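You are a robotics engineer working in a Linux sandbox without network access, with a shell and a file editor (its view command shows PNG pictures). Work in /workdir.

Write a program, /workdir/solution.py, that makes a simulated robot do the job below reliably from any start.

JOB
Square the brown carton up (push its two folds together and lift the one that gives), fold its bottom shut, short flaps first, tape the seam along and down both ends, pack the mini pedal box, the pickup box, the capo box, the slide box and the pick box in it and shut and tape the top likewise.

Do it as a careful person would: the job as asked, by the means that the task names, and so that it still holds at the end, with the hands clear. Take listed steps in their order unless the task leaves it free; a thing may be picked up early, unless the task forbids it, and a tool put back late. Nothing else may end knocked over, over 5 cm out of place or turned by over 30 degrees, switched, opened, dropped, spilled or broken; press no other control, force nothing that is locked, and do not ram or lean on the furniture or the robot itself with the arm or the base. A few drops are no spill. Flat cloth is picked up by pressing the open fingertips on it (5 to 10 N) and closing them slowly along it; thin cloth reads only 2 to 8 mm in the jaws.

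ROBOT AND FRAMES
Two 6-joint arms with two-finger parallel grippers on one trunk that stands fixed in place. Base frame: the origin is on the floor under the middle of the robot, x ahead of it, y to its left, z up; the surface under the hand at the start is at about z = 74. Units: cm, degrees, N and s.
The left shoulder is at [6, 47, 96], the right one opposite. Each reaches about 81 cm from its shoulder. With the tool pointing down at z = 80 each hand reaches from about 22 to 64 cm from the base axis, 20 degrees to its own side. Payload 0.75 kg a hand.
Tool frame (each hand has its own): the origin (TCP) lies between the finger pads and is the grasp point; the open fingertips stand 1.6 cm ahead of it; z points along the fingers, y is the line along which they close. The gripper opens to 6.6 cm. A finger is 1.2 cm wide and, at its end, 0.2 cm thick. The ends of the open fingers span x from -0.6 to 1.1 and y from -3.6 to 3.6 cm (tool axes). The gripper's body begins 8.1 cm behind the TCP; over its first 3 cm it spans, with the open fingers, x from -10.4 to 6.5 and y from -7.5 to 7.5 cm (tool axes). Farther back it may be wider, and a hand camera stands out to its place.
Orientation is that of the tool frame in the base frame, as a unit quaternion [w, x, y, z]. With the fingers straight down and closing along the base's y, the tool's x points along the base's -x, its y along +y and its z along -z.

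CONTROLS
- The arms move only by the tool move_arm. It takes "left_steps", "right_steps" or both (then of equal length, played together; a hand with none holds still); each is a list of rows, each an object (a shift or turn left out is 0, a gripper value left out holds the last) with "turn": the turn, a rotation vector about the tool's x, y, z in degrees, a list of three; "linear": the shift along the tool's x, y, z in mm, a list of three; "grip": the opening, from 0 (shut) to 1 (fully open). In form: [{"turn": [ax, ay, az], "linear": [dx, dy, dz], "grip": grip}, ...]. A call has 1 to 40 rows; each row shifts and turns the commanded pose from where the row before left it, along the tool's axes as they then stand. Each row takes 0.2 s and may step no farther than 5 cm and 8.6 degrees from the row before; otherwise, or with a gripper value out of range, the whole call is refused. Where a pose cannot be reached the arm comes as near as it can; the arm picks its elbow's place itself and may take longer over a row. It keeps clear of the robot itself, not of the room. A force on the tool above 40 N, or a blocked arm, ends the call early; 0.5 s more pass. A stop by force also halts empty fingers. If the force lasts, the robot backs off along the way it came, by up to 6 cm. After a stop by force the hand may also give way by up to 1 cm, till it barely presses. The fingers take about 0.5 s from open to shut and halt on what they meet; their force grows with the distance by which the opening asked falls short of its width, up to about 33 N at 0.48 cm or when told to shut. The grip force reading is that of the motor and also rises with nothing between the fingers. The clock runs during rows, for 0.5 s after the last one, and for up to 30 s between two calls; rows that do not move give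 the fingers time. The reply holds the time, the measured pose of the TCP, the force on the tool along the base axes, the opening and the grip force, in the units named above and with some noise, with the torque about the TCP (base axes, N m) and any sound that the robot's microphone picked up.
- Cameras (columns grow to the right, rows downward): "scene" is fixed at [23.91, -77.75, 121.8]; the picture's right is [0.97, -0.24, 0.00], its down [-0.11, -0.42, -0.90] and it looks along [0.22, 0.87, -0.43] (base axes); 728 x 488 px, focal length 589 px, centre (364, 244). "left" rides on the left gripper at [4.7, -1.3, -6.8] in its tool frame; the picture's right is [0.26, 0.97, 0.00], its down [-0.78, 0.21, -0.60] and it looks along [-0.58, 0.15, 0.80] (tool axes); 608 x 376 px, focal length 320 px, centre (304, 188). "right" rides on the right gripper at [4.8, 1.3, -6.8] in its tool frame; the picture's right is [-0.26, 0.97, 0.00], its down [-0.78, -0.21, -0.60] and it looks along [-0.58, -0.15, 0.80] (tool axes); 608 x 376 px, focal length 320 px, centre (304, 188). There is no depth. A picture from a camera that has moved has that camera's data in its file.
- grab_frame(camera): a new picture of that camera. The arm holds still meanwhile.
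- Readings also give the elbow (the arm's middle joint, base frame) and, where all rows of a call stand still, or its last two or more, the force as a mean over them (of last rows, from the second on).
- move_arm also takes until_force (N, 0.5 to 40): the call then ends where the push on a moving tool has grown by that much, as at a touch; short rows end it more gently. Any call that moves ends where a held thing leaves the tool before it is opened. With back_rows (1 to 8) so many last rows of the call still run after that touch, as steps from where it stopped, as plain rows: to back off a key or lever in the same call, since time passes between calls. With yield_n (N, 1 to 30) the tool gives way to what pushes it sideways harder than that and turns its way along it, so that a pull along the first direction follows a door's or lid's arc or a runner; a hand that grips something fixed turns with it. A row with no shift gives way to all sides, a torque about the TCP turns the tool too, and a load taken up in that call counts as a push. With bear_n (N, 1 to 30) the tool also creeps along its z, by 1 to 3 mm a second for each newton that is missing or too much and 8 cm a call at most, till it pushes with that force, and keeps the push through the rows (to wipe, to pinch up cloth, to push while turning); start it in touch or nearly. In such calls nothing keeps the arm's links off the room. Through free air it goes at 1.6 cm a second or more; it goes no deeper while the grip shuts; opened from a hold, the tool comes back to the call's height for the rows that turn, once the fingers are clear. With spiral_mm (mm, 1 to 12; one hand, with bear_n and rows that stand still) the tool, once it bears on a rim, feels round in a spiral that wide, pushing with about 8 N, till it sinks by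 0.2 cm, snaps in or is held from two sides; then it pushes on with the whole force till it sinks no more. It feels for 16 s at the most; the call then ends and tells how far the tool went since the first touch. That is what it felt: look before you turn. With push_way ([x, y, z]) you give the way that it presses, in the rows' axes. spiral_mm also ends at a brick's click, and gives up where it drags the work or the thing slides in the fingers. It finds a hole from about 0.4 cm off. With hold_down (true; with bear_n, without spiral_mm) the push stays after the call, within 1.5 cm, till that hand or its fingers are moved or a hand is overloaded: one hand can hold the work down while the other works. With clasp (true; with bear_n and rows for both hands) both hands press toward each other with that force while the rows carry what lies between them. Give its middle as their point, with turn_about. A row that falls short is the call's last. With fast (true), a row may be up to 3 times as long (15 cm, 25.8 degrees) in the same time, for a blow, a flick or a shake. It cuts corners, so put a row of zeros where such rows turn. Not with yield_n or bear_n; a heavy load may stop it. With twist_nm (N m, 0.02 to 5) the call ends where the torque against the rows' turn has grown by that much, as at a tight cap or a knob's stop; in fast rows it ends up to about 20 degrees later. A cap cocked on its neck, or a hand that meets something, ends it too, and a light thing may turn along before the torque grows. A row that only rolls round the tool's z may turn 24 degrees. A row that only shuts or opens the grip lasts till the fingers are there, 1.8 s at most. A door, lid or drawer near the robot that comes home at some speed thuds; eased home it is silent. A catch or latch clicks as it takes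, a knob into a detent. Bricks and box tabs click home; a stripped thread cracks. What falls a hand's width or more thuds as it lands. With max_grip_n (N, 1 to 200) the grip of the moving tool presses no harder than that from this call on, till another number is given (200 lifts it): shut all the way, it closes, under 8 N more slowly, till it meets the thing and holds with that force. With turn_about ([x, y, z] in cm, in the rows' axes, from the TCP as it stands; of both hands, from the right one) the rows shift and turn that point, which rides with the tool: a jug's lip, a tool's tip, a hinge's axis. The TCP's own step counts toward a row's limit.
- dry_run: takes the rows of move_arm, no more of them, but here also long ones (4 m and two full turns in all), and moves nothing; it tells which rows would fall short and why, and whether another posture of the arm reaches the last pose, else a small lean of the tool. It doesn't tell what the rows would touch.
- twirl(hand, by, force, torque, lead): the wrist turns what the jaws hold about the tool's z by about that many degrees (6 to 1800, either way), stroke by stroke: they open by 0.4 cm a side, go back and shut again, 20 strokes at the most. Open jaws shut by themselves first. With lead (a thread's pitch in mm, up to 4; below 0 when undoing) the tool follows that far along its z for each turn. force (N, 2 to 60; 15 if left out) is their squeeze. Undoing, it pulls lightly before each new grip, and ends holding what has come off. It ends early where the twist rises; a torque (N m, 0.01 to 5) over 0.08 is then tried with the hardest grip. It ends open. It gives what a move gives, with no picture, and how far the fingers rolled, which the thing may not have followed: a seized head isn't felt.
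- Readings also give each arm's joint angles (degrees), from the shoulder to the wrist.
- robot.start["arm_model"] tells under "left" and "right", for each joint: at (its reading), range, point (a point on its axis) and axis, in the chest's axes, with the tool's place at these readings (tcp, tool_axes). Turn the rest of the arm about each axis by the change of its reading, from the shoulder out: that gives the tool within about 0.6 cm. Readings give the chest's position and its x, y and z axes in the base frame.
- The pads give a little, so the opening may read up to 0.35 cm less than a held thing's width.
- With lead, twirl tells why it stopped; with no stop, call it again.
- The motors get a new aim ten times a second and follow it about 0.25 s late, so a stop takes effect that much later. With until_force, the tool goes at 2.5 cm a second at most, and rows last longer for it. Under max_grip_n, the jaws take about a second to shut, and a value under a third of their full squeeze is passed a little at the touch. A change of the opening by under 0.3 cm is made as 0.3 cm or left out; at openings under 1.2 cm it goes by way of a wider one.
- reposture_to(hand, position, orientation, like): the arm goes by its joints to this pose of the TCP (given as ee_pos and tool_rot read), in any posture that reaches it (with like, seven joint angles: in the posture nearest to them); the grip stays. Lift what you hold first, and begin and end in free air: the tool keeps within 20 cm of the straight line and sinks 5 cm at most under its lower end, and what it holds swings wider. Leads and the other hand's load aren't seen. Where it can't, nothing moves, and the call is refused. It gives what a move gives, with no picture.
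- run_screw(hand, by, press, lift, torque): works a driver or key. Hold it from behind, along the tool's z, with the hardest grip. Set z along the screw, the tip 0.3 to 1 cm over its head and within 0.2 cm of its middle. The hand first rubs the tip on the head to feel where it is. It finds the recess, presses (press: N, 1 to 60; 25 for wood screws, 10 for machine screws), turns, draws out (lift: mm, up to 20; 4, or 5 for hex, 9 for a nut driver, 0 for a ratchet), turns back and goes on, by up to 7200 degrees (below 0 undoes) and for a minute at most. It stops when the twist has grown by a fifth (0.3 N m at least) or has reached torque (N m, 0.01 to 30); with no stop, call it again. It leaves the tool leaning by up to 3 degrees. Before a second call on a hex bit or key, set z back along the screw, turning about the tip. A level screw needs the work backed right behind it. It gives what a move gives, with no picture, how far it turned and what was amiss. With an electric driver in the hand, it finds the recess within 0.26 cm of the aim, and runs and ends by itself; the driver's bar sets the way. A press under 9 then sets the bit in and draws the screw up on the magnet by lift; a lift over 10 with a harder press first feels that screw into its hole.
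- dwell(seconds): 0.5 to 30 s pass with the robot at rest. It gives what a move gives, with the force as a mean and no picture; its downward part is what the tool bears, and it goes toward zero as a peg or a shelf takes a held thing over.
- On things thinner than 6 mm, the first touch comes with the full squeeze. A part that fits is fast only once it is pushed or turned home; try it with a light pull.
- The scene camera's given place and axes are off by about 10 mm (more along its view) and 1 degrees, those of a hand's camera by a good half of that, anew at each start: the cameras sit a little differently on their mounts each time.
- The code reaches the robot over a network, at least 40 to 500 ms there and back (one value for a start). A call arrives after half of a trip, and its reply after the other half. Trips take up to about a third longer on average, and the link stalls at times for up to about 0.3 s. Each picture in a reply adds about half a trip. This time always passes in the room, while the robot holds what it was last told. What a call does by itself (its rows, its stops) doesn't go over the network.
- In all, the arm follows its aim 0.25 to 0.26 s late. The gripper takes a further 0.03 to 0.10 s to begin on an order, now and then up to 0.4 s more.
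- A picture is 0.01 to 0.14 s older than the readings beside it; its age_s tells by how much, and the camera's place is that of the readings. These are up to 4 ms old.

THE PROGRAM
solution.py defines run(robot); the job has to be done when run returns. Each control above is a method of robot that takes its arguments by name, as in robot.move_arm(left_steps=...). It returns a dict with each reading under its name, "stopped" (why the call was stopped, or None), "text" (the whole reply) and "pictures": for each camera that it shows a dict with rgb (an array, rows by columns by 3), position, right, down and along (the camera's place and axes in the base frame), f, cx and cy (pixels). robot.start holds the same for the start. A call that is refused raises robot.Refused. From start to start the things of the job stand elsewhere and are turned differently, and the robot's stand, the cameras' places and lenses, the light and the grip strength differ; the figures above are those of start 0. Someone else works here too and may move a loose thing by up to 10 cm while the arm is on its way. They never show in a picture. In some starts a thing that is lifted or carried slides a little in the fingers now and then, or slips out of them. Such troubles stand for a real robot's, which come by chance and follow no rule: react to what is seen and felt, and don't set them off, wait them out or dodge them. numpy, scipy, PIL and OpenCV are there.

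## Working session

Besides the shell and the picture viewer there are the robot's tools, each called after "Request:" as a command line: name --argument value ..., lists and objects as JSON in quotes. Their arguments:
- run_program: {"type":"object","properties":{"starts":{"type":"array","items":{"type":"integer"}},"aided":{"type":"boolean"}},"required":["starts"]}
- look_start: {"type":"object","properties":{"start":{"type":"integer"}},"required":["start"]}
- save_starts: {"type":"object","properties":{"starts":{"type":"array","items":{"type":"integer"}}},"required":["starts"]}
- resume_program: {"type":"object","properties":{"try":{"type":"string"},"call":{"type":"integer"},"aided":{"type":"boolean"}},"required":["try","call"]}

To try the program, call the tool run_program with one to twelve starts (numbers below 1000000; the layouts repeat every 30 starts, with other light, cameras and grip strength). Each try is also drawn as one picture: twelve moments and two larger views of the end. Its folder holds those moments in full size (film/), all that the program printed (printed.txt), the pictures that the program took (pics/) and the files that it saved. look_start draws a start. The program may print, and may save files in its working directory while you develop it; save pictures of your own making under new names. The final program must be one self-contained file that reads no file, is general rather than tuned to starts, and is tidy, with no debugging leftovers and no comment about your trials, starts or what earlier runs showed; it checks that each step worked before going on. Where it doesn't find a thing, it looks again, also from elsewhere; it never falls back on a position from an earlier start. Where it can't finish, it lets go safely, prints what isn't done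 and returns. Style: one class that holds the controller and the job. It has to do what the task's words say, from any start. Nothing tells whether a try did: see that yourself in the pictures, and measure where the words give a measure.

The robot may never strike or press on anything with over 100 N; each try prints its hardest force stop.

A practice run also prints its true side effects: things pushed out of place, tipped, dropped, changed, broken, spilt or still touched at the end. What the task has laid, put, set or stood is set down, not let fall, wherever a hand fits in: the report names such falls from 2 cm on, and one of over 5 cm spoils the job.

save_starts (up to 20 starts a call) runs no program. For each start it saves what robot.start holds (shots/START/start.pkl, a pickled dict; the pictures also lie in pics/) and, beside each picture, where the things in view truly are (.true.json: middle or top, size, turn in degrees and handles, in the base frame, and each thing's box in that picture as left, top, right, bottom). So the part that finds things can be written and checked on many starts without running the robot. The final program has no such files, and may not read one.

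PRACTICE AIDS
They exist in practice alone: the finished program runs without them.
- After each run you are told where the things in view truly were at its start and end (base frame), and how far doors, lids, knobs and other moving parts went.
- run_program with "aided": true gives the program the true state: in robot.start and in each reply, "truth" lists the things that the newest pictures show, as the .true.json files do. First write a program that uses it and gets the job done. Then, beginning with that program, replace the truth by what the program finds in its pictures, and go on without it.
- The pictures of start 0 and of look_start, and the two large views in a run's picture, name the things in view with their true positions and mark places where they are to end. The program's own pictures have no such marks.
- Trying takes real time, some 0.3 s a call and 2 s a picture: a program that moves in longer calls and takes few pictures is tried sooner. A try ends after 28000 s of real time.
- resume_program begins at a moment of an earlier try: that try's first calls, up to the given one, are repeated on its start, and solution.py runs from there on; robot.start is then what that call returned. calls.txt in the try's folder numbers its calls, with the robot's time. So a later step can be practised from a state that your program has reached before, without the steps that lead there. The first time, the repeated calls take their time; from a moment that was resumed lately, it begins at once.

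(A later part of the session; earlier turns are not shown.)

```bash
cd /workdir; ls; wc -l src/*
```

```text
__pycache__
dev
dv.sh
fin.sh
last.sh
lg.sh
mk.sh
pics
runs
shots
solution.py
src
start0
tl.sh
tmp
   306 src/a_geom.py
   108 src/b_things.py
   212 src/c_vision.py
   310 src/c_w_fit.py
   367 src/d_control.py
   202 src/e_look.py
   157 src/f_square.py
   235 src/g_carton.py
   163 src/h_tape.py
   127 src/i_pack.py
    75 src/y_job.py
     4 src/z_run.py
  2266 total
```

```bash
cd /workdir; cat src/f_square*; cat tmp/st.py; cat tmp/q4.py
```

```text
    # ------------------------------------------------------------ squaring the carton up

    @staticmethod
    def stop_pose(ground, bearing, slant, roll, gap=0, up=0):
        """The left hand with its shut fingertips on the table, as a stop for the left fold."""
        tips = lean(bearing, slant) @ turn('z', roll)
        corners = apply(tips, TIP_CORNERS)
        return ground @ shift(-HALF_LENGTH - gap - corners[..., 0].max(-1), 0, up - corners[..., 2].min(-1)) @ tips @ TIPS

    def squaring_place(self):
        """Where the flat carton is to lie, so that the left hand finds room between it and the boxes."""
        yaw = np.clip(yaw_of(ground_of(self.carton)), -94, -84)

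        def stop(x, y, bearing, roll, gap):
            return self.stop_pose(stand(x, y, TABLE, yaw), bearing, 42, roll, gap)

        x, y, bearing, _ = choices = grid(range(27, 44, 2), np.arange(-31, -7, 1.5), (-14, 0, 14), (-90, 90))
        room = self.room_for(stand(x, y, TABLE, yaw), outline([block(shift(8, 0, 1), 38, 26, 0)]), 'carton', 'gun', 'handle')
        cost = np.hypot(x - 38, y + 11) / 20 + (bearing / 35) ** 2 + np.maximum(2 - room[:, None], 0)
        move = Move(stop, choices, (vec(2),), 0, cost)
        found = self.plan('square the carton up', {'left': move}, skip=('carton', 'table'), mind_other=False)['left']
        return stand(found.args[0][0], found.args[1][0], TABLE, yaw)

    def make_room(self):
        """Drags the gun aside if it is in the way of the flat carton, or of the right hand at its fold."""
        goal, flat = self.squaring_place(), carton_solid(lying_carton(np.eye(4), 2))
        swept = moved(glide(ground_of(self.carton), goal, ramp(0.2, 1)), flat) + moved(goal, [block(shift(29, 0, 3), 8, 8, 6)])
        guns = shift(0, -np.arange(0, 25.0))[:, None] @ self.gun
        room = distance(apply(guns, outline(GUN_HEAD + GUN_HANDLE)), swept).min((1, 2))
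        away = np.argmax(np.minimum(room, 2.5) - np.arange(len(room)) / 1000)
        if away > 1:
            self.drag_gun(guns[away, 0])

    def slide_carton(self, goal, at=10, loops=2, radius=2):
        """Presses two fingertips on the flat carton and draws it over the table."""
        start = ground_of(self.carton)

        def press(bearing, slant, roll, share, up):
            swirl = shift(radius * sin(360 * loops * share), radius * (cos(360 * loops * share) - 1) / 2)
            tips = glide(start, goal, share) @ swirl @ shift(at, 0, 1.2 + 0.6 * sin(slant) + up)
            return tips @ lean(bearing, slant) @ turn('z', roll) @ TIPS

        _, slant, _ = choices = grid(range(0, 360, 30), (0, 7), (0, 180))
        move = Move(press, choices, (vec(0, 0, 0.5, 1, 1), vec(6, 0, 0, 0, 6)), OPEN, slant / 40)
        (hand, press), = self.plan('slide the carton', *[{hand: move} for hand in HANDS], skip=('carton',), touch=('table',)).items()
        self.park(OTHER[hand])
        self.begin({hand: press}, OPEN, 0, 6)
        self.follow({hand: press(0, vec(1, 0.2))})
        self.follow({hand: press(ramp(0, 1, count=32), 0.2)}, rest=1, bear_n=8)
        self.note('slid')
        self.follow({hand: press(1, 6)}, step=2.5, free=True)
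        self.carton = lying_carton(goal, 2)

    def lies_well(self):
        off = step_between(ground_of(self.carton), self.squaring_place())
        return self.carton.shear >= AJAR or norm(off[:2]) < 2.2 and abs(off[5]) < 4

    def plan_squaring(self, ground, first):
        """The left hand as a stop, and the right one with the edge of its outer finger at the right fold."""
        opening = 5.5

        def lifter(aside, roll, shear, gap=0, up=0):
            edge = shift(HALF_LENGTH + 2 * HALF_WIDTH * cos(shear) + gap, aside, CARD + 2 * HALF_WIDTH * sin(shear) + up)
            return ground @ edge @ lean(180, 16) @ shift(-opening / 2) @ turn('z', roll) @ TIPS

        bearing, slant, roll = stops = grid(range(-21, 36, 7), (40, 44), np.r_[-114:-65:6, 66:115:6])
        corners = apply(lean(bearing, slant) @ turn('z', roll), TIP_CORNERS)[:, 0]
        lead = corners[np.arange(len(corners)), corners[..., 0].argmax(-1), 2] - corners[..., 2].min(-1)
        lifters, shears = grid((-1, 0, 1), (-90, 90)), vec(first, first, 50, 83, 93, 93, 105, 135)
        course = vec(1.5, 1, -0.6, 0, 2, 5, 12, 14), vec(6, 0, 0, 0, 0, 6, 12, 16)
        moves = {'left': Move(partial(self.stop_pose, ground), stops, course, 0,
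                              np.abs(bearing) / 40 - slant / 20 + 8 * np.abs(lead - 0.45)[:, None]),
                 'right': Move(lifter, lifters, (shears, np.r_[1, [0] * 7], np.r_[6, [0] * 7]), opening, np.abs(lifters[0]) / 4)}
        poses = self.plan('square the carton up', moves, touch=('table', 'carton'), carton=carton_solid(lying_carton(ground, shears)))
        self.travel({'left': poses['left'](1.5, 6)[0], 'right': poses['right'](first, 1.5, 6)[0]}, {'left': 0, 'right': opening}, rest=1)
        self.check_carton([self.picture(hand) for hand in HANDS])
        return poses['left'], poses['right']

    def open_folds(self, ground, stop, lifter):
        """Pushes the two folds together and lifts the right one, and tells whether the carton gave.

        It gives only to the very edges of the fingertips, set level with its creases; so the right
        hand first feels for the table, and each further squeeze is made at another height.
        """
        def edge(hand, pose, *place):
            return origin(invert(ground) @ self.tool(hand) @ invert(pose[0]) @ ground @ shift(*place))

        def fold():
            return edge('right', lifter(0), HALF_LENGTH + 2 * HALF_WIDTH, 0, CARD)

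        def span():
            return norm(fold() - edge('left', stop(0, 0), -HALF_LENGTH, 0, CARD))

        flat, level = CARD + 2 * HALF_WIDTH * sin(2), (-0.05, -0.25, 0.1)[self.squeezes % 3]
        self.squeezes += 1
        self.follow({'left': stop(vec(1.5, 1.1), vec(1.8, 0.8)), 'right': lifter(2, vec(1.5, 1.1), vec(1, 0))}, rest=1, free=True)
        self.follow({'left': stop(0.7, -0.4), 'right': lifter(2, 1.1, -flat - 0.4)}, step=0.3, rest=1)
        up = level = level + np.clip(fold()[2], -0.3, 0.3)
        for left, right, above in ((0.7, vec(1.1, 1, 0.7), vec(0.6, 0.2, 0)), (0.1, 0.2, 0)):
            self.follow({'left': stop(left, -0.4), 'right': lifter(2, right, up + above)}, step=0.25, rest=1)
            up -= fold()[2] - flat - level
        self.follow({'left': stop(-0.6, -0.4), 'right': lifter(2, -0.6, up)}, step=0.3, rest=1)
        shut, shears = span(), ramp(2, 29, count=8)
        self.note('squeezed', level, up, shut, self.reading['right_finger_force'])
        # Till it gives, the carton tilts as a whole, and so the squeeze grows on the way up.
        self.follow({'right': lifter(shears, ramp(-0.6, -0.1, count=8), up)}, step=0.8, rest=1)
        for gap in np.arange(-0.5, -2.6, -0.5):
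            self.follow({'right': lifter(29, gap, up)}, step=0.3, rest=1)
            push = self.reading['right_finger_force']
            self.note('squeezed', gap, span(), push)
            gave = span() < shut - 0.65 - push / 30
            if gave and push > 0.8:
                return True
            if gave or push > 10:
                break
        if not gave:
            self.follow({'right': lifter(shears[::-1], ramp(0.6, 0, 1, count=4), up)}, step=1.5)
        return False

    def raise_walls(self):
        """Opens the carton, and carries its right fold so far over that the walls stay upright."""
        def carry_fold(*shears, **options):
            self.follow({'right': lifter(ramp(*shears, count=12), 0, -0.4)}, bear_n=8, hold_down=True, **options)

        ground, first = ground_of(self.carton), self.carton.shear
        stop, lifter = self.plan_squaring(ground, first)
        if first >= AJAR:
            self.follow({'left': stop(vec(1.5, 1, -0.4), vec(1.5, -0.3, -0.3)), 'right': lifter(first, vec(1.5, 1, -0.5), -0.6)})
        elif self.open_folds(ground, stop, lifter):
            first = 33
        else:
            raise Trouble('the folds did not give')
        self.follow({'left': stop(-0.2, -0.3), 'right': lifter(ramp(first, 83, count=14), 0, -0.4)})
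        carry_fold(83, 83)
        self.note('upright', self.reading['right_finger_force'])
        # The carton may slide till its walls are past the vertical, so the stop leaves by stages.
        self.follow({'left': stop(2, 0)})
        carry_fold(83, 93)
        self.follow({'left': stop(vec(3, 5, 12, 14), vec(1, 6, 12, 16))}, step=2.5, free=True)
        self.note('left gone')
        if self.behind('right') > 2:
            raise Trouble('the fold has slipped from the finger')
        carry_fold(93, 137)
        self.note('over')
        self.wait(10)
        self.follow({'right': lifter(ramp(137, 84, count=12), 0, -0.4)}, step=1.5, bear_n=6)
        self.note('back')
        self.follow({'right': lifter(84, vec(0.8, 2, 3), vec(0.5, 2, 8))}, step=2, free=True)
        self.carton = lying_carton(ground, 82)

    def square_up(self):
        if self.lies_well():
            self.raise_walls()
        else:
            self.make_room()
            self.slide_carton(self.squaring_place())
import sys; sys.argv=['x']
exec(open('/workdir/dev/mock.py').read().split("if __name__")[0])
def from_shot(run, call):
    """a mock in the state of the first picture at or after a call"""
    n=int(run.split('start')[1])%30
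    S=pickle.load(open(f'/workdir/runs/{run}/shots.pkl','rb')); s=[x for x in S if x.call>=call][0]
    j = Mock(Fake(n)); j.rooms = []; j.last = []; j.verbose = True; j.step='t'
    ck=pickle.load(open(f'/workdir/runs/{run}/ck_square.pkl','rb')); j.table=ck['table']; j.gun_home=ck['gun']
    for k in ('carton','gun','gun_in_hand','tray','leaflet','boxes'): setattr(j,k,s.state[k])
    j.aim=dict(s.state['q']); j.shot=s
    if s.state['load'] is not None and 'tape' in s.step: j.holder='right'; j.carry_gun(j.gun_in_hand); j.opening['right']=0
    return j
exec(open('/workdir/tmp/st.py').read())
for run,calls in (('067_start76',(545,588)),):
  for c in calls:
    j=from_shot(run,c-1)
    try: j.plan_holds()
    except Trouble as e: print(e)
    print(c,pose_text(j.carton.frame),origin(invert(j.gun_in_hand)),*j.rooms,sep='\n  ')
```

```bash
cd /workdir; cat src/d_control.py
```

```text
# The balls of a hand that may touch the work, and the clearance beyond which more is of no use.
TIP_BALLS, AMPLE = 16, 2.0
# How many candidate moves of each hand are paired up, and how often a step of the job is tried.
SHORTLIST, TRIES = 16, 12


def Move(pose, choices, course, opening, cost=0.0):
    """What a hand is to do: pose(*choices, *course) gives a path of tool frames for each choice."""
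    return SimpleNamespace(pose=pose, choices=choices, course=course, opening=opening, cost=cost)


def at(poses, *course):
    """Each hand's frames for points of its course."""
    return {hand: pose(*course) for hand, pose in poses.items()}


def worth(room):
    """What so much clearance or slack is worth to the planner."""
    return np.minimum(room, AMPLE) + 10 * np.clip(room - 0.5, -0.5, 0)


class CartonPacker:
    """The controller of the two arms, and the job."""

    def __init__(self, robot):
        self.robot = robot
        self.reading = robot.start
        self.errors = {hand: np.zeros(12) for hand in HANDS}
        self.mount = {hand: invert(read_tool(hand, robot.start)) @ read_camera(robot.start['pictures'][hand])
                      for hand in HANDS}
        self.command = {hand: read_tool(hand, robot.start) for hand in HANDS}
        self.aim = {hand: self.joints(hand) for hand in HANDS}
        self.drive = {hand: np.zeros(6) for hand in HANDS}
        self.opening = {hand: OPEN for hand in HANDS}
        # The hand that holds something; and of what it carries the names, the shape, and how to put it back.
        self.holder = self.load = None
        self.carton = self.gun = self.tray = self.leaflet = self.table = None
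        self.gun_home = self.gun_in_hand = None
        self.boxes, self.doubted, self.cramped, self.taped, self.squeezes, self.passes = {}, {}, [], set(), 0, 0

    # ------------------------------------------------------------ the controller

    def joints(self, hand):
        """The true joint angles, from the last reading."""
        coarse, fine = read_joints(hand, self.reading), inverse(hand, read_tool(hand, self.reading))
        return (fine if np.abs(fine - coarse).max() < 0.3 else coarse) + self.errors[hand][:6]

    def tool(self, hand):
        return forward(hand, self.joints(hand))

    def aimed(self, hand):
        return forward(hand, self.aim[hand])

    def behind(self, hand):
        """How far the tool stays from where it is aimed."""
        return norm(origin(self.tool(hand)) - origin(self.aimed(hand)))

    def width(self, hand):
        return self.reading[hand + '_grip_width']

    def command_for(self, hand, q, drive):
        """The frame to command so that the soft joints come to rest at q."""
        return forward(hand, q - self.errors[hand][:6] + lag(q, drive))

    def rows(self, hand, track):
        """Rows of move_arm along a track of joint angles, each with the state that it leads to."""
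        command, q, drive = self.command[hand], self.aim[hand], self.drive[hand]
        for goal in track:
            drive, q = np.clip(drive + (goal - q) / 0.15, -1, 1), goal
            step = step_between(command, self.command_for(hand, q, drive))
            step[:3] *= min(1, 4.95 / (norm(step[:3]) + 1e-9))
            step[3:] *= min(1, 8.5 / (norm(step[3:]) + 1e-9))
            command = command @ step_frame(step)
            yield {'linear': (step[:3] * 10).tolist(), 'turn': step[3:].tolist()}, (command, q, drive)

    def play(self, tracks, openings=None, rest=0, free=False, **feel):
        """Runs joint tracks of equal length, and then `rest` rows that stand still.

        After a move through free air the commanded frames are reckoned anew from the readings.
        """
        openings = dict(openings or {})
        count = max([len(track) for track in tracks.values()], default=0)
        tracks = {hand: list(tracks.get(hand, [self.aim[hand]] * count)) for hand in {*tracks, *openings}}
        for hand, track in tracks.items():
            track += [track[-1] if track else self.aim[hand]] * rest
        self.opening.update(openings)
        if openings.get(self.holder):
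            self.holder = self.load = None
        done, count = 0, count + rest
        while done < count:
            steps = {hand: list(self.rows(hand, track[done:done + 40])) for hand, track in tracks.items()}
            for hand, opening in openings.items():
                steps[hand][0][0]['grip'] = min(1.0, opening / OPEN)
            openings = {}
            try:
                self.reading = self.robot.move_arm(**{hand + '_steps': [row for row, _ in steps[hand]] for hand in steps}, **feel)
            except self.robot.Refused as refusal:
                raise Trouble(f'a move was refused: {refusal}') from refusal
            stop, played = self.reading['stopped'], min(40, count - done)
            row = re.search(r'row (\d+)', stop or '')
            played = max(1, min(played, int(row.group(1)))) if row else played
            for hand in steps:
                self.command[hand], self.aim[hand], self.drive[hand] = steps[hand][played - 1][1]
            done += played
            if self.holder and self.width(self.holder) < 0.1:
                stop, self.holder, self.load = f'what the {self.holder} hand held has slipped out', None, None
            if stop:
                self.command = {hand: read_tool(hand, self.reading) for hand in HANDS}
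                if 'left the tool' in stop:
                    count += 1
                    for track in tracks.values():
                        track.append(track[-1])
                    continue
            elif 'out of reach' in self.reading['text']:
                stop = 'a hand fell short of its aim'
                self.command.update({hand: read_tool(hand, self.reading) for hand in tracks})
            if stop:
                for hand in HANDS:
                    self.aim[hand], self.drive[hand] = self.joints(hand), np.zeros(6)
                raise Trouble(stop)
        if free:
            for hand in tracks:
                self.command[hand] = self.command_for(hand, self.joints(hand), self.drive[hand])

    def follow(self, paths, step=1.2, swing=6.0, **options):
        """Takes the tools together through their waypoints, at most `step` cm and `swing` degrees a row."""
        paths = {hand: join(self.aimed(hand), path) for hand, path in paths.items()}
        stations, shares = np.linspace(0, 1, max(len(path) for path in paths.values())), []
        for start, end in zip(stations, stations[1:]):
            legs = [step_between(part_way(path, start), part_way(path, end)) for path in paths.values()]
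            count = int(max(max(norm(leg[:3]) / step, norm(leg[3:]) / swing) for leg in legs) + 0.999) or 1
            shares += list(np.linspace(start, end, count + 1)[1:])
        frames = {hand: [part_way(path, share) for share in shares] for hand, path in paths.items()}
        for hand in paths:
            if slack(hand, np.array(frames[hand])) < -0.15:
                raise Trouble(f'the {hand} arm cannot follow its path')
        self.play({hand: inverse(hand, np.array(frames[hand])) for hand in paths}, **options)

    def grip(self, **openings):
        self.play({}, openings, rest=3)

    def holds(self, hand, width):
        return max(width - 0.5, 0.1) < self.width(hand) < width + 0.5

    def take_hold(self, hand, path, width, what):
        """Brings the open fingers round a thing and shuts them."""
        opening = self.opening[hand]
        self.follow({hand: path}, step=1.5, rest=1)
        self.grip(**{hand: 0})
        self.note('gripped', what, self.width(hand))
        if not self.holds(hand, width):
            self.grip(**{hand: opening})
            raise Trouble(f'{what} is not between the fingers')
        self.holder = hand

    def carry(self, names, solid, put_back):
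        """Takes note of a thing that goes with the holding hand, given in the tool's frame."""
        self.load = SimpleNamespace(names=names, solid=solid, points=outline(solid, 4), put_back=put_back)

    def wait(self, seconds):
        self.reading = self.robot.dwell(seconds=seconds)

    def picture(self, hand):
        """A new picture of a hand's camera, with the frames of the tool and the camera."""
        picture = self.robot.grab_frame(camera=hand)['pictures'][hand]
        coarse, fine = read_joints(hand, self.reading), inverse(hand, read_camera(picture) @ invert(self.mount[hand]))
        shot = SimpleNamespace(hand=hand, rgb=picture['rgb'], focal=picture['f'], mount=self.mount[hand],
                               centre=vec(picture['cx'], picture['cy']) - 0.5, opening=self.width(hand),
                               joints=fine if np.abs(fine - coarse).max() < 1 else coarse)
        self.place_shot(shot)
        other = OTHER[hand]
        shot.free, shot.edges = free_view(shot, *arm_balls(other, self.joints(other), hand_balls(other, self.width(other)))), None
        return shot

    def place_shot(self, shot):
        shot.tool = forward(shot.hand, shot.joints + self.errors[shot.hand][:6])
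        shot.camera = camera_frame(shot, self.errors[shot.hand])

    # ------------------------------------------------------------ the planner

    def solids(self):
        """What stands about, by name."""
        solids = {'table': [block(shift(60, 0, TABLE - 10), 200, 300, 20)], 'platform': PLATFORM}
        for name, frame, solid in (('gun', self.gun, GUN_HEAD), ('handle', self.gun, GUN_HANDLE),
                                   ('tray', self.tray, TRAY), ('leaflet', self.leaflet, LEAFLET)):
            if frame is not None:
                solids[name] = moved(frame, solid)
        if self.carton is not None:
            solids['carton'] = carton_solid(self.carton)
        solids.update({name: moved(frame, box_solid(name)) for name, frame in self.boxes.items()})
        return {name: solid for name, solid in solids.items() if not self.load or name not in self.load.names}

    @property
    def packed(self):
        """The boxes that are in the carton."""
        return [name for name, frame in self.boxes.items() if self.carton.lower[0] == 90
                and (np.abs(origin(invert(self.carton.frame) @ frame)) < (HALF_LENGTH, HALF_WIDTH, 9)).all()]

    def around(self, *skip):
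        return [part for name, solid in self.solids().items() if name not in skip for part in solid]

    def balls(self, hand, opening=None, skip=()):
        """The balls of a hand, with the points of what it carries."""
        balls = hand_balls(hand, self.opening[hand] if opening is None else opening)
        if self.load and hand == self.holder and self.load.names[0] not in skip:
            return np.vstack([balls, np.pad(self.load.points, ((0, 0), (0, 1)))])
        return balls

    @staticmethod
    def clearance(hand, q, balls, solids):
        """How far an arm keeps from the solids, and from those that only its fingertips may touch."""
        centres, radii = arm_balls(hand, q, balls)
        low, high = centres.reshape(-1, 3).min(0), centres.reshape(-1, 3).max(0)
        nearest = np.full(q.shape[:-1], 9.0)
        for solid, first in zip(solids, (0, TIP_BALLS)):
            near = [(frame, half) for frame, half in solid
                    if norm(origin(frame) - np.clip(origin(frame), low, high)).min() < norm(half) + 8]
            nearest = np.minimum(nearest, (distance(centres[..., first:, :], near) - radii[first:]).min(-1))
        return nearest

    @staticmethod
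    def apart(q, balls):
        """How far the two arms and their loads keep from each other, less the room that the robot insists on for each arm."""
        (a, radii_a), (b, radii_b) = (arm_balls(hand, q[hand], balls[hand]) for hand in HANDS)
        radii_a, radii_b = (radii + (radii > 0) for radii in (radii_a, radii_b))
        squares = (a * a).sum(-1)[..., None] + (b * b).sum(-1)[..., None, :] - 2 * a @ np.swapaxes(b, -1, -2)
        return (np.sqrt(np.maximum(squares, 0)) - radii_a[:, None] - radii_b).min((-1, -2))

    def judge(self, hand, paths, opening, cost, mind_other, touch=(), skip=(), **instead):
        """The best candidate paths: for each its score, the least clearance or slack that it leaves, and its index.

        The fingertips may touch the solids named in `touch`, those in `skip` do not count, and
        further arguments replace solids by name. Hopeless candidates are not looked at closely.
        """
        solids = {name: solid for name, solid in {**self.solids(), **instead}.items() if name not in skip}
        groups = [[part for name in solids if (name in touch) == touched for part in solids[name]]
                  for touched in (False, True)]
        balls, other = self.balls(hand, opening, skip), OTHER[hand]
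        cost, rooms = np.ravel(cost) + np.zeros(len(paths)), slack(hand, paths)
        best = []
        for batch in np.array_split(np.argsort(cost - worth(rooms)), len(paths) * paths.shape[1] // 400 + 1):
            if not len(batch) or len(best) == SHORTLIST and worth(rooms[batch[0]]) - cost[batch[0]] < max(best[-1][0], -25):
                break
            q = inverse(hand, paths[batch])
            room = self.clearance(hand, q, balls, groups)
            if mind_other:
                room = np.minimum(room, self.apart({hand: q, other: self.aim[other]}, {hand: balls, other: self.balls(other)}))
            room = np.minimum(room.min(-1), rooms[batch])
            best = sorted(best + list(zip(worth(room) - cost[batch], room, batch)), reverse=True)[:SHORTLIST]
        return best

    def weigh(self, moves, mind_other=True, **options):
        """The best choice for the move of one hand, or for those of both together, and the room that it leaves."""
        paths = {hand: move.pose(*move.choices, *move.course) for hand, move in moves.items()}
        ranked = [self.judge(hand, paths[hand], move.opening, move.cost, mind_other and len(moves) == 1, **options)
                  for hand, move in moves.items()]
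        balls = {hand: self.balls(hand, move.opening) for hand, move in moves.items()}
        best = SimpleNamespace(score=-np.inf)
        for entries in itertools.product(*ranked):
            scores, rooms, indices = zip(*entries)
            if sum(scores) > best.score:
                q = {hand: inverse(hand, paths[hand][i]) for hand, i in zip(moves, indices)}
                gap = self.apart(q, balls).min() if len(moves) == 2 else AMPLE
                score = sum(scores) + worth(gap + 1) - AMPLE + min(worth(gap), 0)
                if score > best.score:
                    best = SimpleNamespace(score=score, room=min(*rooms, gap), poses={
                        hand: partial(move.pose, *[column[i] for column in move.choices])
                        for (hand, move), i in zip(moves.items(), indices)})
        return best

    def plan(self, purpose, *variants, **options):
        """For each hand, the function from points of its course to frames, in the best of the variants."""
        best = max((self.weigh(moves, **options) for moves in variants), key=lambda found: found.score)
        if best.room < 0.1:
            raise NoRoom(f'there is no room to {purpose}')
        return best.poses

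    @staticmethod
    def joint_track(hand, stations, step=3.6, swing=7.5):
        """Joint angles from station to station, so close that each makes a row."""
        track = []
        for start, goal in zip(stations, stations[1:]):
            tools = forward(hand, start + (goal - start) * np.linspace(0, 1, 9)[:, None])
            change = invert(tools[:-1]) @ tools[1:]
            turned = np.degrees(np.arccos(np.clip(np.trace(change, axis1=1, axis2=2) / 2 - 1, -1, 1)))
            count = int(max(8 * norm(origin(change)).max() / step, 8 * turned.max() / swing,
                            np.abs(goal - start).max() / 9)) + 1
            track += list(start + (goal - start) * np.arange(1, count + 1)[:, None] / count)
        return np.array(track)

    def route(self, hand, goal, balls, other_q):
        """A clear track to a goal, by way of raised poses where need be, or None."""
        start, solids, other, legs = self.aim[hand], [self.around()], OTHER[hand], {}

        def room(q):
            return np.minimum(self.clearance(hand, q, balls, solids),
                              self.apart({hand: q, other: other_q}, {hand: balls, other: self.balls(other)}))

        def stations(q):
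            up, back, inward = grid((0, 7, 15, 26), (0, 8), (0, 12))
            home = unit((SHOULDER[hand] + vec(20, 0, 0) - origin(forward(hand, q))) * vec(1, 1, 0))
            tools = shift(inward * home[0], inward * home[1], up) @ forward(hand, q) @ shift(0, 0, -back)
            return [q] + list(inverse(hand, tools[1:][slack(hand, tools[1:]) > 0])[:, 0])

        def clear(a, b):
            key = (*a, *b)
            if key not in legs:
                track = self.joint_track(hand, [a, b], 2.0, 5.0)
                places = origin(forward(hand, track))
                need = np.minimum.reduce([np.full(len(track), 2.5)] + [
                    level + norm(places - place) / 6 for level, place in ends])
                legs[key] = (room(track) >= need).all()
            return legs[key]

        ends = [(room(q) - 0.4, origin(forward(hand, q))) for q in (start, goal)]
        ways = [[start, a, b, goal] for a in stations(start) for b in stations(goal)]
        ways += [[start, a, REST[hand], b, goal] for _, a, b, _ in ways]
        for way in sorted(ways, key=lambda way: norm(np.diff(way, axis=0) * vec(2, 2, 1.5, 1, 1, 0.7)).sum()):
            way = [start] + [b for a, b in zip(way, way[1:]) if b is not a]
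            if all(clear(a, b) for a, b in zip(way, way[1:])):
                return self.joint_track(hand, way)
        return None

    def travel(self, goals, openings=None, rest=0):
        """Takes the hands through free air to frames or to joint angles, together where they can."""
        goals = {hand: goal if goal.ndim == 1 else inverse(hand, goal) for hand, goal in goals.items()}
        balls = {hand: self.balls(hand, max(self.opening[hand], (openings or {}).get(hand, 0))) for hand in HANDS}
        for order in itertools.permutations(goals):
            where, tracks = dict(self.aim), {}
            for hand in order:
                tracks[hand] = self.route(hand, goals[hand], balls[hand], where[OTHER[hand]])
                if tracks[hand] is None:
                    break
                where[hand] = goals[hand]
            else:
                count = max(len(track) for track in tracks.values())
                even = {hand: track[np.minimum(np.arange(count), len(track) - 1)] for hand, track in tracks.items()}
                gaps = self.apart({**self.aim, **even}, balls)
                if len(tracks) == 1 or gaps.min() > min(3, gaps[-1] - 0.2):
                    return self.play(even, openings, rest, free=True)
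                for hand in order:
                    self.play({hand: tracks[hand]}, openings if hand == order[0] else None, rest, free=True)
                return None
        raise Trouble('there is no clear way for the ' + ' and '.join(goals) + ' hand')

    def park(self, *hands):
        self.travel({hand: REST[hand] for hand in hands})

    def back_off(self, hand):
        """Draws a hand straight away from whatever it is near."""
        def room(paths):
            q, balls = {**self.aim, hand: inverse(hand, paths)}, {each: self.balls(each) for each in HANDS}
            return np.minimum(self.clearance(hand, q[hand], balls[hand], [self.around()]), self.apart(q, balls))

        self.aim[hand] = self.joints(hand)
        self.command[hand] = self.command_for(hand, self.aim[hand], self.drive[hand])
        back, aside, bearing, up = grid((0, 4, 10), (0, 4), range(0, 360, 45), (0, 4, 10))
        back, aside, up = (length * vec(0.1, 0.3, 0.6, 1) for length in (back, aside, up))
        paths = shift(aside * cos(bearing), aside * sin(bearing), up) @ self.tool(hand) @ shift(0, 0, -back)
        score = np.minimum(room(paths), 4).sum(1) + 20 * np.minimum(slack(hand, paths), 0) - (back + 2 * aside + up)[:, -1] / 40
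        self.follow({hand: paths[score.argmax()]}, step=1.5, free=True)

    def begin(self, poses, opening, *course):
        """Takes the hands through free air to a point of their course at the carton, and sees that it is still there."""
        self.travel({hand: path[0] for hand, path in at(poses, *course).items()}, dict.fromkeys(poses, opening), rest=1)
        self.check_carton([self.picture(hand) for hand in poses])
```

```bash
cd /workdir; cat src/e_look.py src/y_job.py src/z_run.py
```

```text
    # ------------------------------------------------------------ looking

    def calibrate(self):
        """Surveys the table, and finds the errors of the arms' readings from what the pictures have in common."""
        shots = []
        for pair in SURVEY:
            self.travel({hand: vec(*q) for hand, q in zip(HANDS, pair)}, rest=1)
            shots += [self.picture(hand) for hand in HANDS]
        found = [features(shot) for shot in shots]
        for rough, blur in ((True, 20), (False, 2)):
            errors, points, counts = adjust_bundle(shots, self.errors, *feature_tracks(shots, found, rough), blur)
            for hand in HANDS:
                self.aim[hand] = self.aim[hand] + (errors[hand] - self.errors[hand])[:6]
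            self.errors = errors
            for shot in shots:
                self.place_shot(shot)
        return shots, points

    def survey(self):
        """Finds everything on the table, searching outward from the middle of the area where it may be."""
        shots, points = self.calibrate()
        away, yaw = grid(np.arange(0, 1, 0.005), np.arange(-2, 2.1, 0.5))
        self.table = SimpleNamespace(near=table_edge(shots, stand(15 + 20 * away, -15, TABLE, yaw)[:, 0], 90)[0],
                                     right=table_edge(shots, stand(45, 55 * away - 100, TABLE, 90 + yaw)[:, 0], 36)[1])
        self.leaflet = find_leaflet(shots, points)
        self.carton = lying_carton(stand(38, -16, TABLE, -90), 2)
        self.carton = self.search('the carton', partial(self.find_carton, reach=24, swing=32), self.carton.frame, shots)
        self.gun = stand(42, -55, GUN_MIDDLE, 0)
        self.look_at_gun(shots)
        middle = shift(46, 20, TABLE)
        with suppress(Trouble):
            self.tray = self.search('the tray', partial(find_tray, guess=middle), middle, shots, ('left',))
        for name, kind in BOXES.items():
            self.boxes[name] = middle @ shift(0, 0, TRAY_FLOOR - TABLE + kind.size[2] / 2)
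            self.look_at_box(name, shots)

    def look_at(self, place, hands, span=40, slants=(25, 40), faces=None, unlike=()):
        """Pictures of a place, from poses near to where the hands are.

        `faces` gives for each hand the normal of a face that it is to see; `unlike` are pictures not to take again.
        """
        moves = {}
        for hand in hands:
            def pose(bearing, slant, roll, reach, mount=self.mount[hand]):
                camera = shift(*place) @ lean(bearing, slant) @ turn('z', roll) @ turn('x', -7) @ shift(0, 0, -reach)
                return camera @ invert(mount)

            choices = grid(range(0, 360, 20), slants, range(0, 360, 30), (span, 1.2 * span))
            tools = pose(*choices)
            eyes = origin(tools @ self.mount[hand])
            cost = norm(inverse(hand, tools) - self.aim[hand]) / 200 + choices[3] / span
            cost += sum(np.maximum(1 - norm(eyes - origin(shot.camera)) / 20, 0) for shot in unlike)
            cost += 2 * (1 - unit(eyes - place) @ faces[hand]) if faces else 0
            moves[hand] = Move(pose, choices, (), OPEN, cost)
        poses = self.plan('look', moves)
        self.travel({hand: poses[hand]()[0] for hand in hands}, dict.fromkeys(hands, OPEN), rest=1)
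        return [self.picture(hand) for hand in hands]

    def search(self, what, find, guess, shots=(), first=HANDS, **view):
        """What `find` makes of the pictures at hand, or of new ones: of a guessed place, and then of the whole table."""
        found = find(shots) if shots else None
        shots, free = [], [hand for hand in HANDS if hand != self.holder]
        looks = [(origin(guess), [hand for hand in first if hand in free])] + [
            (place, [hand]) for place in (origin(guess), vec(38, -18, TABLE), vec(42, 12, TABLE), vec(42, -50, TABLE)) for hand in free]
        for place, hands in looks:
            if found is not None:
                break
            with suppress(NoRoom):
                shots = shots + self.look_at(place, hands, unlike=shots, **view)
                found = find(shots)
        if found is None:
            raise Trouble(f'{what} is not to be found')
        return found

    def carton_guesses(self, reach, swing):
        """What may have become of the carton, the likeliest first, with how far to search about each."""
        carton = self.carton
        yield carton, reach, swing
        shut = 90 in (carton.lower[0], carton.upper[0])
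        if lying(carton) and not shut:
            for shear in (2, 30, 60, 90):
                yield lying_carton(ground_of(carton), shear), reach, swing
        x, y, _ = origin(carton.frame)
        ends = dict(upper=[0] * 4, lower=[90] * 4) if shut and not self.packed else dict(upper=carton.upper, lower=carton.lower)
        yield new_carton(stand(x, y, ON_BOTTOM if shut else ON_FLAPS, 0), **ends), 20, 90
        yield changed(lying_carton(stand(x, y, TABLE, -90), 90), **ends), 20, 90
        if shut and not self.packed:
            yield new_carton(stand(x, y, ON_FLAPS, -30), upper=[90] * 4), 20, 90

    def find_carton(self, shots, reach=12, swing=24):
        around = self.around('carton', *self.packed)
        for guess, *extent in self.carton_guesses(reach, swing):
            carton = fit_carton(shots, guess, around, *extent)
            self.note('carton', carton, shots)
            if likeness(shots, carton_solid(carton), around) > 0.2:
                return carton
        return None

    def look_at_carton(self):
        self.place_carton(self.search('the carton', self.find_carton, self.carton.frame))

    def place_carton(self, carton):
        """Takes note of the carton's new state; the packed boxes have gone along with it."""
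        for name in self.packed:
            self.boxes[name] = carton.frame @ invert(self.carton.frame) @ self.boxes[name]
        self.carton = carton

    def confirm(self, what, frame, agrees):
        """Stops if a glance does not agree with a thing's place, unless a good look has just settled that very doubt."""
        doubted = self.doubted.pop(what, None)
        if not agrees and (doubted is None or norm(origin(doubted) - origin(frame)) > 0.7):
            self.doubted[what] = frame
            raise Trouble(f'{what} seems to have moved')

    def check_carton(self, shots):
        """Sees that pictures from close by agree with the carton's place."""
        shots = [halved(shot) for shot in shots]
        around = self.around('carton') + (moved(self.tool(self.holder), self.load.solid) if self.load else [])
        pivot = origin(ground_of(self.carton) if lying(self.carton) else self.carton.frame)
        steps = [vec(0, 0, 0)] + likely_shifts(shots, carton_solid(self.carton), around, pivot, 11, 8)
        found = [fit_walls(shots, self.carton, around, step) for step in steps]
        borne, shown = np.array([agreement(shots, carton_solid(carton), around) for carton in found]).T
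        away = np.array([norm(origin(carton.frame) - origin(self.carton.frame)) > 1.3 for carton in found])
        self.note('check', borne, shown, away * 1)
        self.confirm('the carton', self.carton.frame,
                     shown[0] < 150 or (borne * ~away).max() > max(0.1 * shown[0], 0.7 * (borne * away).max()))

    def look_at_tape(self, end):
        """Sees whether the tape runs up one end, along the seam and down the other end.

        Glare can hide the tape; so each further pass of the gun excuses one place that still looks bare.
        """
        shots = []
        self.look_at_gun()
        for _ in range(3):
            along, up = self.carton.frame[:3, 0], vec(0, 0, 1)
            shots += self.look_at(origin(self.carton.frame) + 3 * up, HANDS, slants=(30, 42, 54), unlike=shots,
                                  faces={'left': unit(up - along), 'right': unit(up + along)})
            self.place_carton(self.search('the carton', self.find_carton, self.carton.frame, shots))
            cells = taped_cells(shots, self.carton)
            self.note('cells', ''.join('. #'[int(cell) + 1] for cell in cells) + '|')
            if cells.min() > 0:
                break
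        self.carton = self.with_flaps((0, 2), 90 if (cells[2:-2] > 0).sum() > 3 else 53)
        if (cells < 0).sum() < self.passes:
            self.taped.add(end)
            self.passes = 0

    def look_at_gun(self, shots=()):
        def find(shots):
            return find_gun(shots, self.gun, 45, self.around('gun', 'handle'))

        self.gun = self.search('the tape gun', find, self.gun, shots, ('right',), span=36, slants=(10, 25))
        self.note('gun')

    def look_at_held_gun(self):
        """Shows the gun to the left camera, to find how it sits in the fingers."""
        def show(x, y, z, bearing, pitch):
            return stand(x, y, z, bearing) @ turn('y', pitch) @ invert(self.gun_in_hand)

        choices = grid((38, 44), (-30, -38), (103, 110), (0, 20, 40), (10, 30))
        show = self.plan('show the tape gun', {'right': Move(show, choices, (), 2.2, choices[2] / 20 - choices[1] / 40)})['right']
        self.travel({'right': show()[0]}, rest=1)
        gun, shots = self.tool('right') @ self.gun_in_hand, [self.picture('right')]
        for _ in range(3):
            shots += self.look_at(origin(gun @ shift(4)), ('left',), 32, (25, 40, 55), {'left': gun[:3, :3] @ vec(0, 0.6, 0.8)}, shots)
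            grip = find_grip(shots, self.tool('right'))
            if grip is not None:
                self.carry_gun(invert(grip))
                self.note('grip', shots)
                return
        raise Trouble('the tape gun does not sit well in the fingers')

    def find_box(self, shots, name, reach):
        """A box within reach of where it was: on the tray, on the table or in the carton."""
        around, height = self.around(name, 'tray'), BOXES[name].size[2] / 2
        around.append(block(shift(self.table.near - 10, 0, TABLE), 21, 300, 6))
        frame = find_box(shots, name, self.boxes[name], reach, around)
        if frame is None:
            frame = find_box(shots, name, shift(0, 0, TRAY_FLOOR + height - self.boxes[name][2, 3]) @ self.boxes[name], reach, around)
        if frame is None:
            return None
        drop = np.arange(0, frame[2, 3] + 1 - TABLE, 0.02)
        under = self.around(name, *[other for other in BOXES if name not in self.packed or other not in self.packed])
        floor = frame[2, 3] + 0.6 - drop[np.argmax(distance(origin(shift(0, 0, 0.6 - drop) @ frame), under) < 0)]
        return fit_level(shots, box_solid(name), shift(0, 0, floor + height - frame[2, 3]) @ frame, around)

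    def look_at_box(self, name, shots=()):
        first = ('left' if self.boxes[name][1, 3] > -8 else 'right',)
        self.boxes[name] = self.search(f'the {name}', partial(self.find_box, name=name, reach=55), self.boxes[name],
                                       shots, first, span=34, slants=(0, 12, 25))
        self.note('box', name)

    def check_box(self, name, shots):
        """Finds a box exactly, in pictures from close by."""
        frame = self.find_box(shots, name, 10)
        self.note('close', name, frame)
        there = frame is not None and norm(step_between(self.boxes[name], frame) / (1, 1, 1, 6, 6, 6)) < 2.5
        self.confirm(f'the {name}', self.boxes[name], there)
        if there:
            self.boxes[name] = frame

    # ------------------------------------------------------------ the job

    def withdraw(self):
        """Puts back or lets go what a hand holds, and takes both hands clear."""
        for hand in reversed(HANDS):
            with suppress(Trouble):
                if hand == self.holder and not self.load:
                    self.grip(**{hand: min(self.width(hand) + 2.5, OPEN)})
                self.back_off(hand)
        with suppress(Trouble):
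            if self.load:
                self.load.put_back()
        with suppress(Trouble):
            self.park(*HANDS)

    def within_reach(self, action):
        """Works on the carton's upper end; where there is no room for that, moves the carton instead."""
        try:
            action()
        except NoRoom as trouble:
            print(f'Moving the carton, as {trouble}.')
            self.withdraw()
            self.cramped.append(self.carton.frame)
            self.shunt_carton(TAPING, self.taping_room, self.handiness, self.homing_room, self.novelty)

    def sealing(self, end):
        return [(f'fold the short {end} flaps', lambda: min(self.carton.upper[1::2]) > 74,
                 partial(self.within_reach, self.fold_short_flaps), self.look_at_carton),
                (f'fold the long {end} flaps', lambda: min(self.carton.upper[::2]) > 42,
                 partial(self.within_reach, self.fold_long_flaps), self.look_at_carton),
                (f'tape the {end}', lambda: end in self.taped, partial(self.within_reach, self.tape), partial(self.look_at_tape, end))]

    def steps(self):
        """For each step of the job: its aim, whether that is reached, what to do for it, and how to see the outcome."""
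        return [('square the carton up', lambda: self.carton.shear > 72, self.square_up, self.look_at_carton),
                ('stand the carton up', lambda: not lying(self.carton),
                 lambda: self.stand_up(self.closing_place(ON_FLAPS)), self.look_at_carton),
                *self.sealing('bottom'),
                ('turn the carton over', lambda: self.carton.lower[0] == 90 and not lying(self.carton), self.turn_over, self.look_at_carton),
                *[(f'pack the {name}', lambda name=name: name in self.packed, partial(self.pack, name), partial(self.look_at_box, name))
                  for name in BOXES],
                ('raise the long flap again', lambda: self.carton.upper[0] > -12,
                 lambda: self.work_flap(self.closing_place(ON_BOTTOM), 46, 0, 3), self.look_at_carton),
                *self.sealing('top'),
                ('put the tape gun back', self.gun_is_home, lambda: self.drag_gun(self.gun_home), self.look_at_gun)]

    def attempt(self, aim, reached, action, look):
        """Acts and looks in turn, till the aim is reached."""
        for _ in range(TRIES):
            if reached():
                return
            looks = [look]
            try:
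                action()
            except Trouble as trouble:
                print(f'While trying to {aim}: {trouble}.')
                self.withdraw()
                looks = dict.fromkeys([self.look_at_carton, look])
            for each in looks:
                each()
        if not reached():
            raise Trouble(f'{TRIES} tries to {aim} were in vain')

    def do_job(self):
        steps = self.steps()
        try:
            self.survey()
            while steps:
                self.attempt(*steps[0])
                steps.pop(0)
            print('The carton is packed and taped shut.')
        except Trouble as trouble:
            print(f'Giving up, as {trouble}. Not done:', '; '.join(step[0] for step in steps))
        self.withdraw()


def run(robot):
    CartonPacker(robot).do_job()
```

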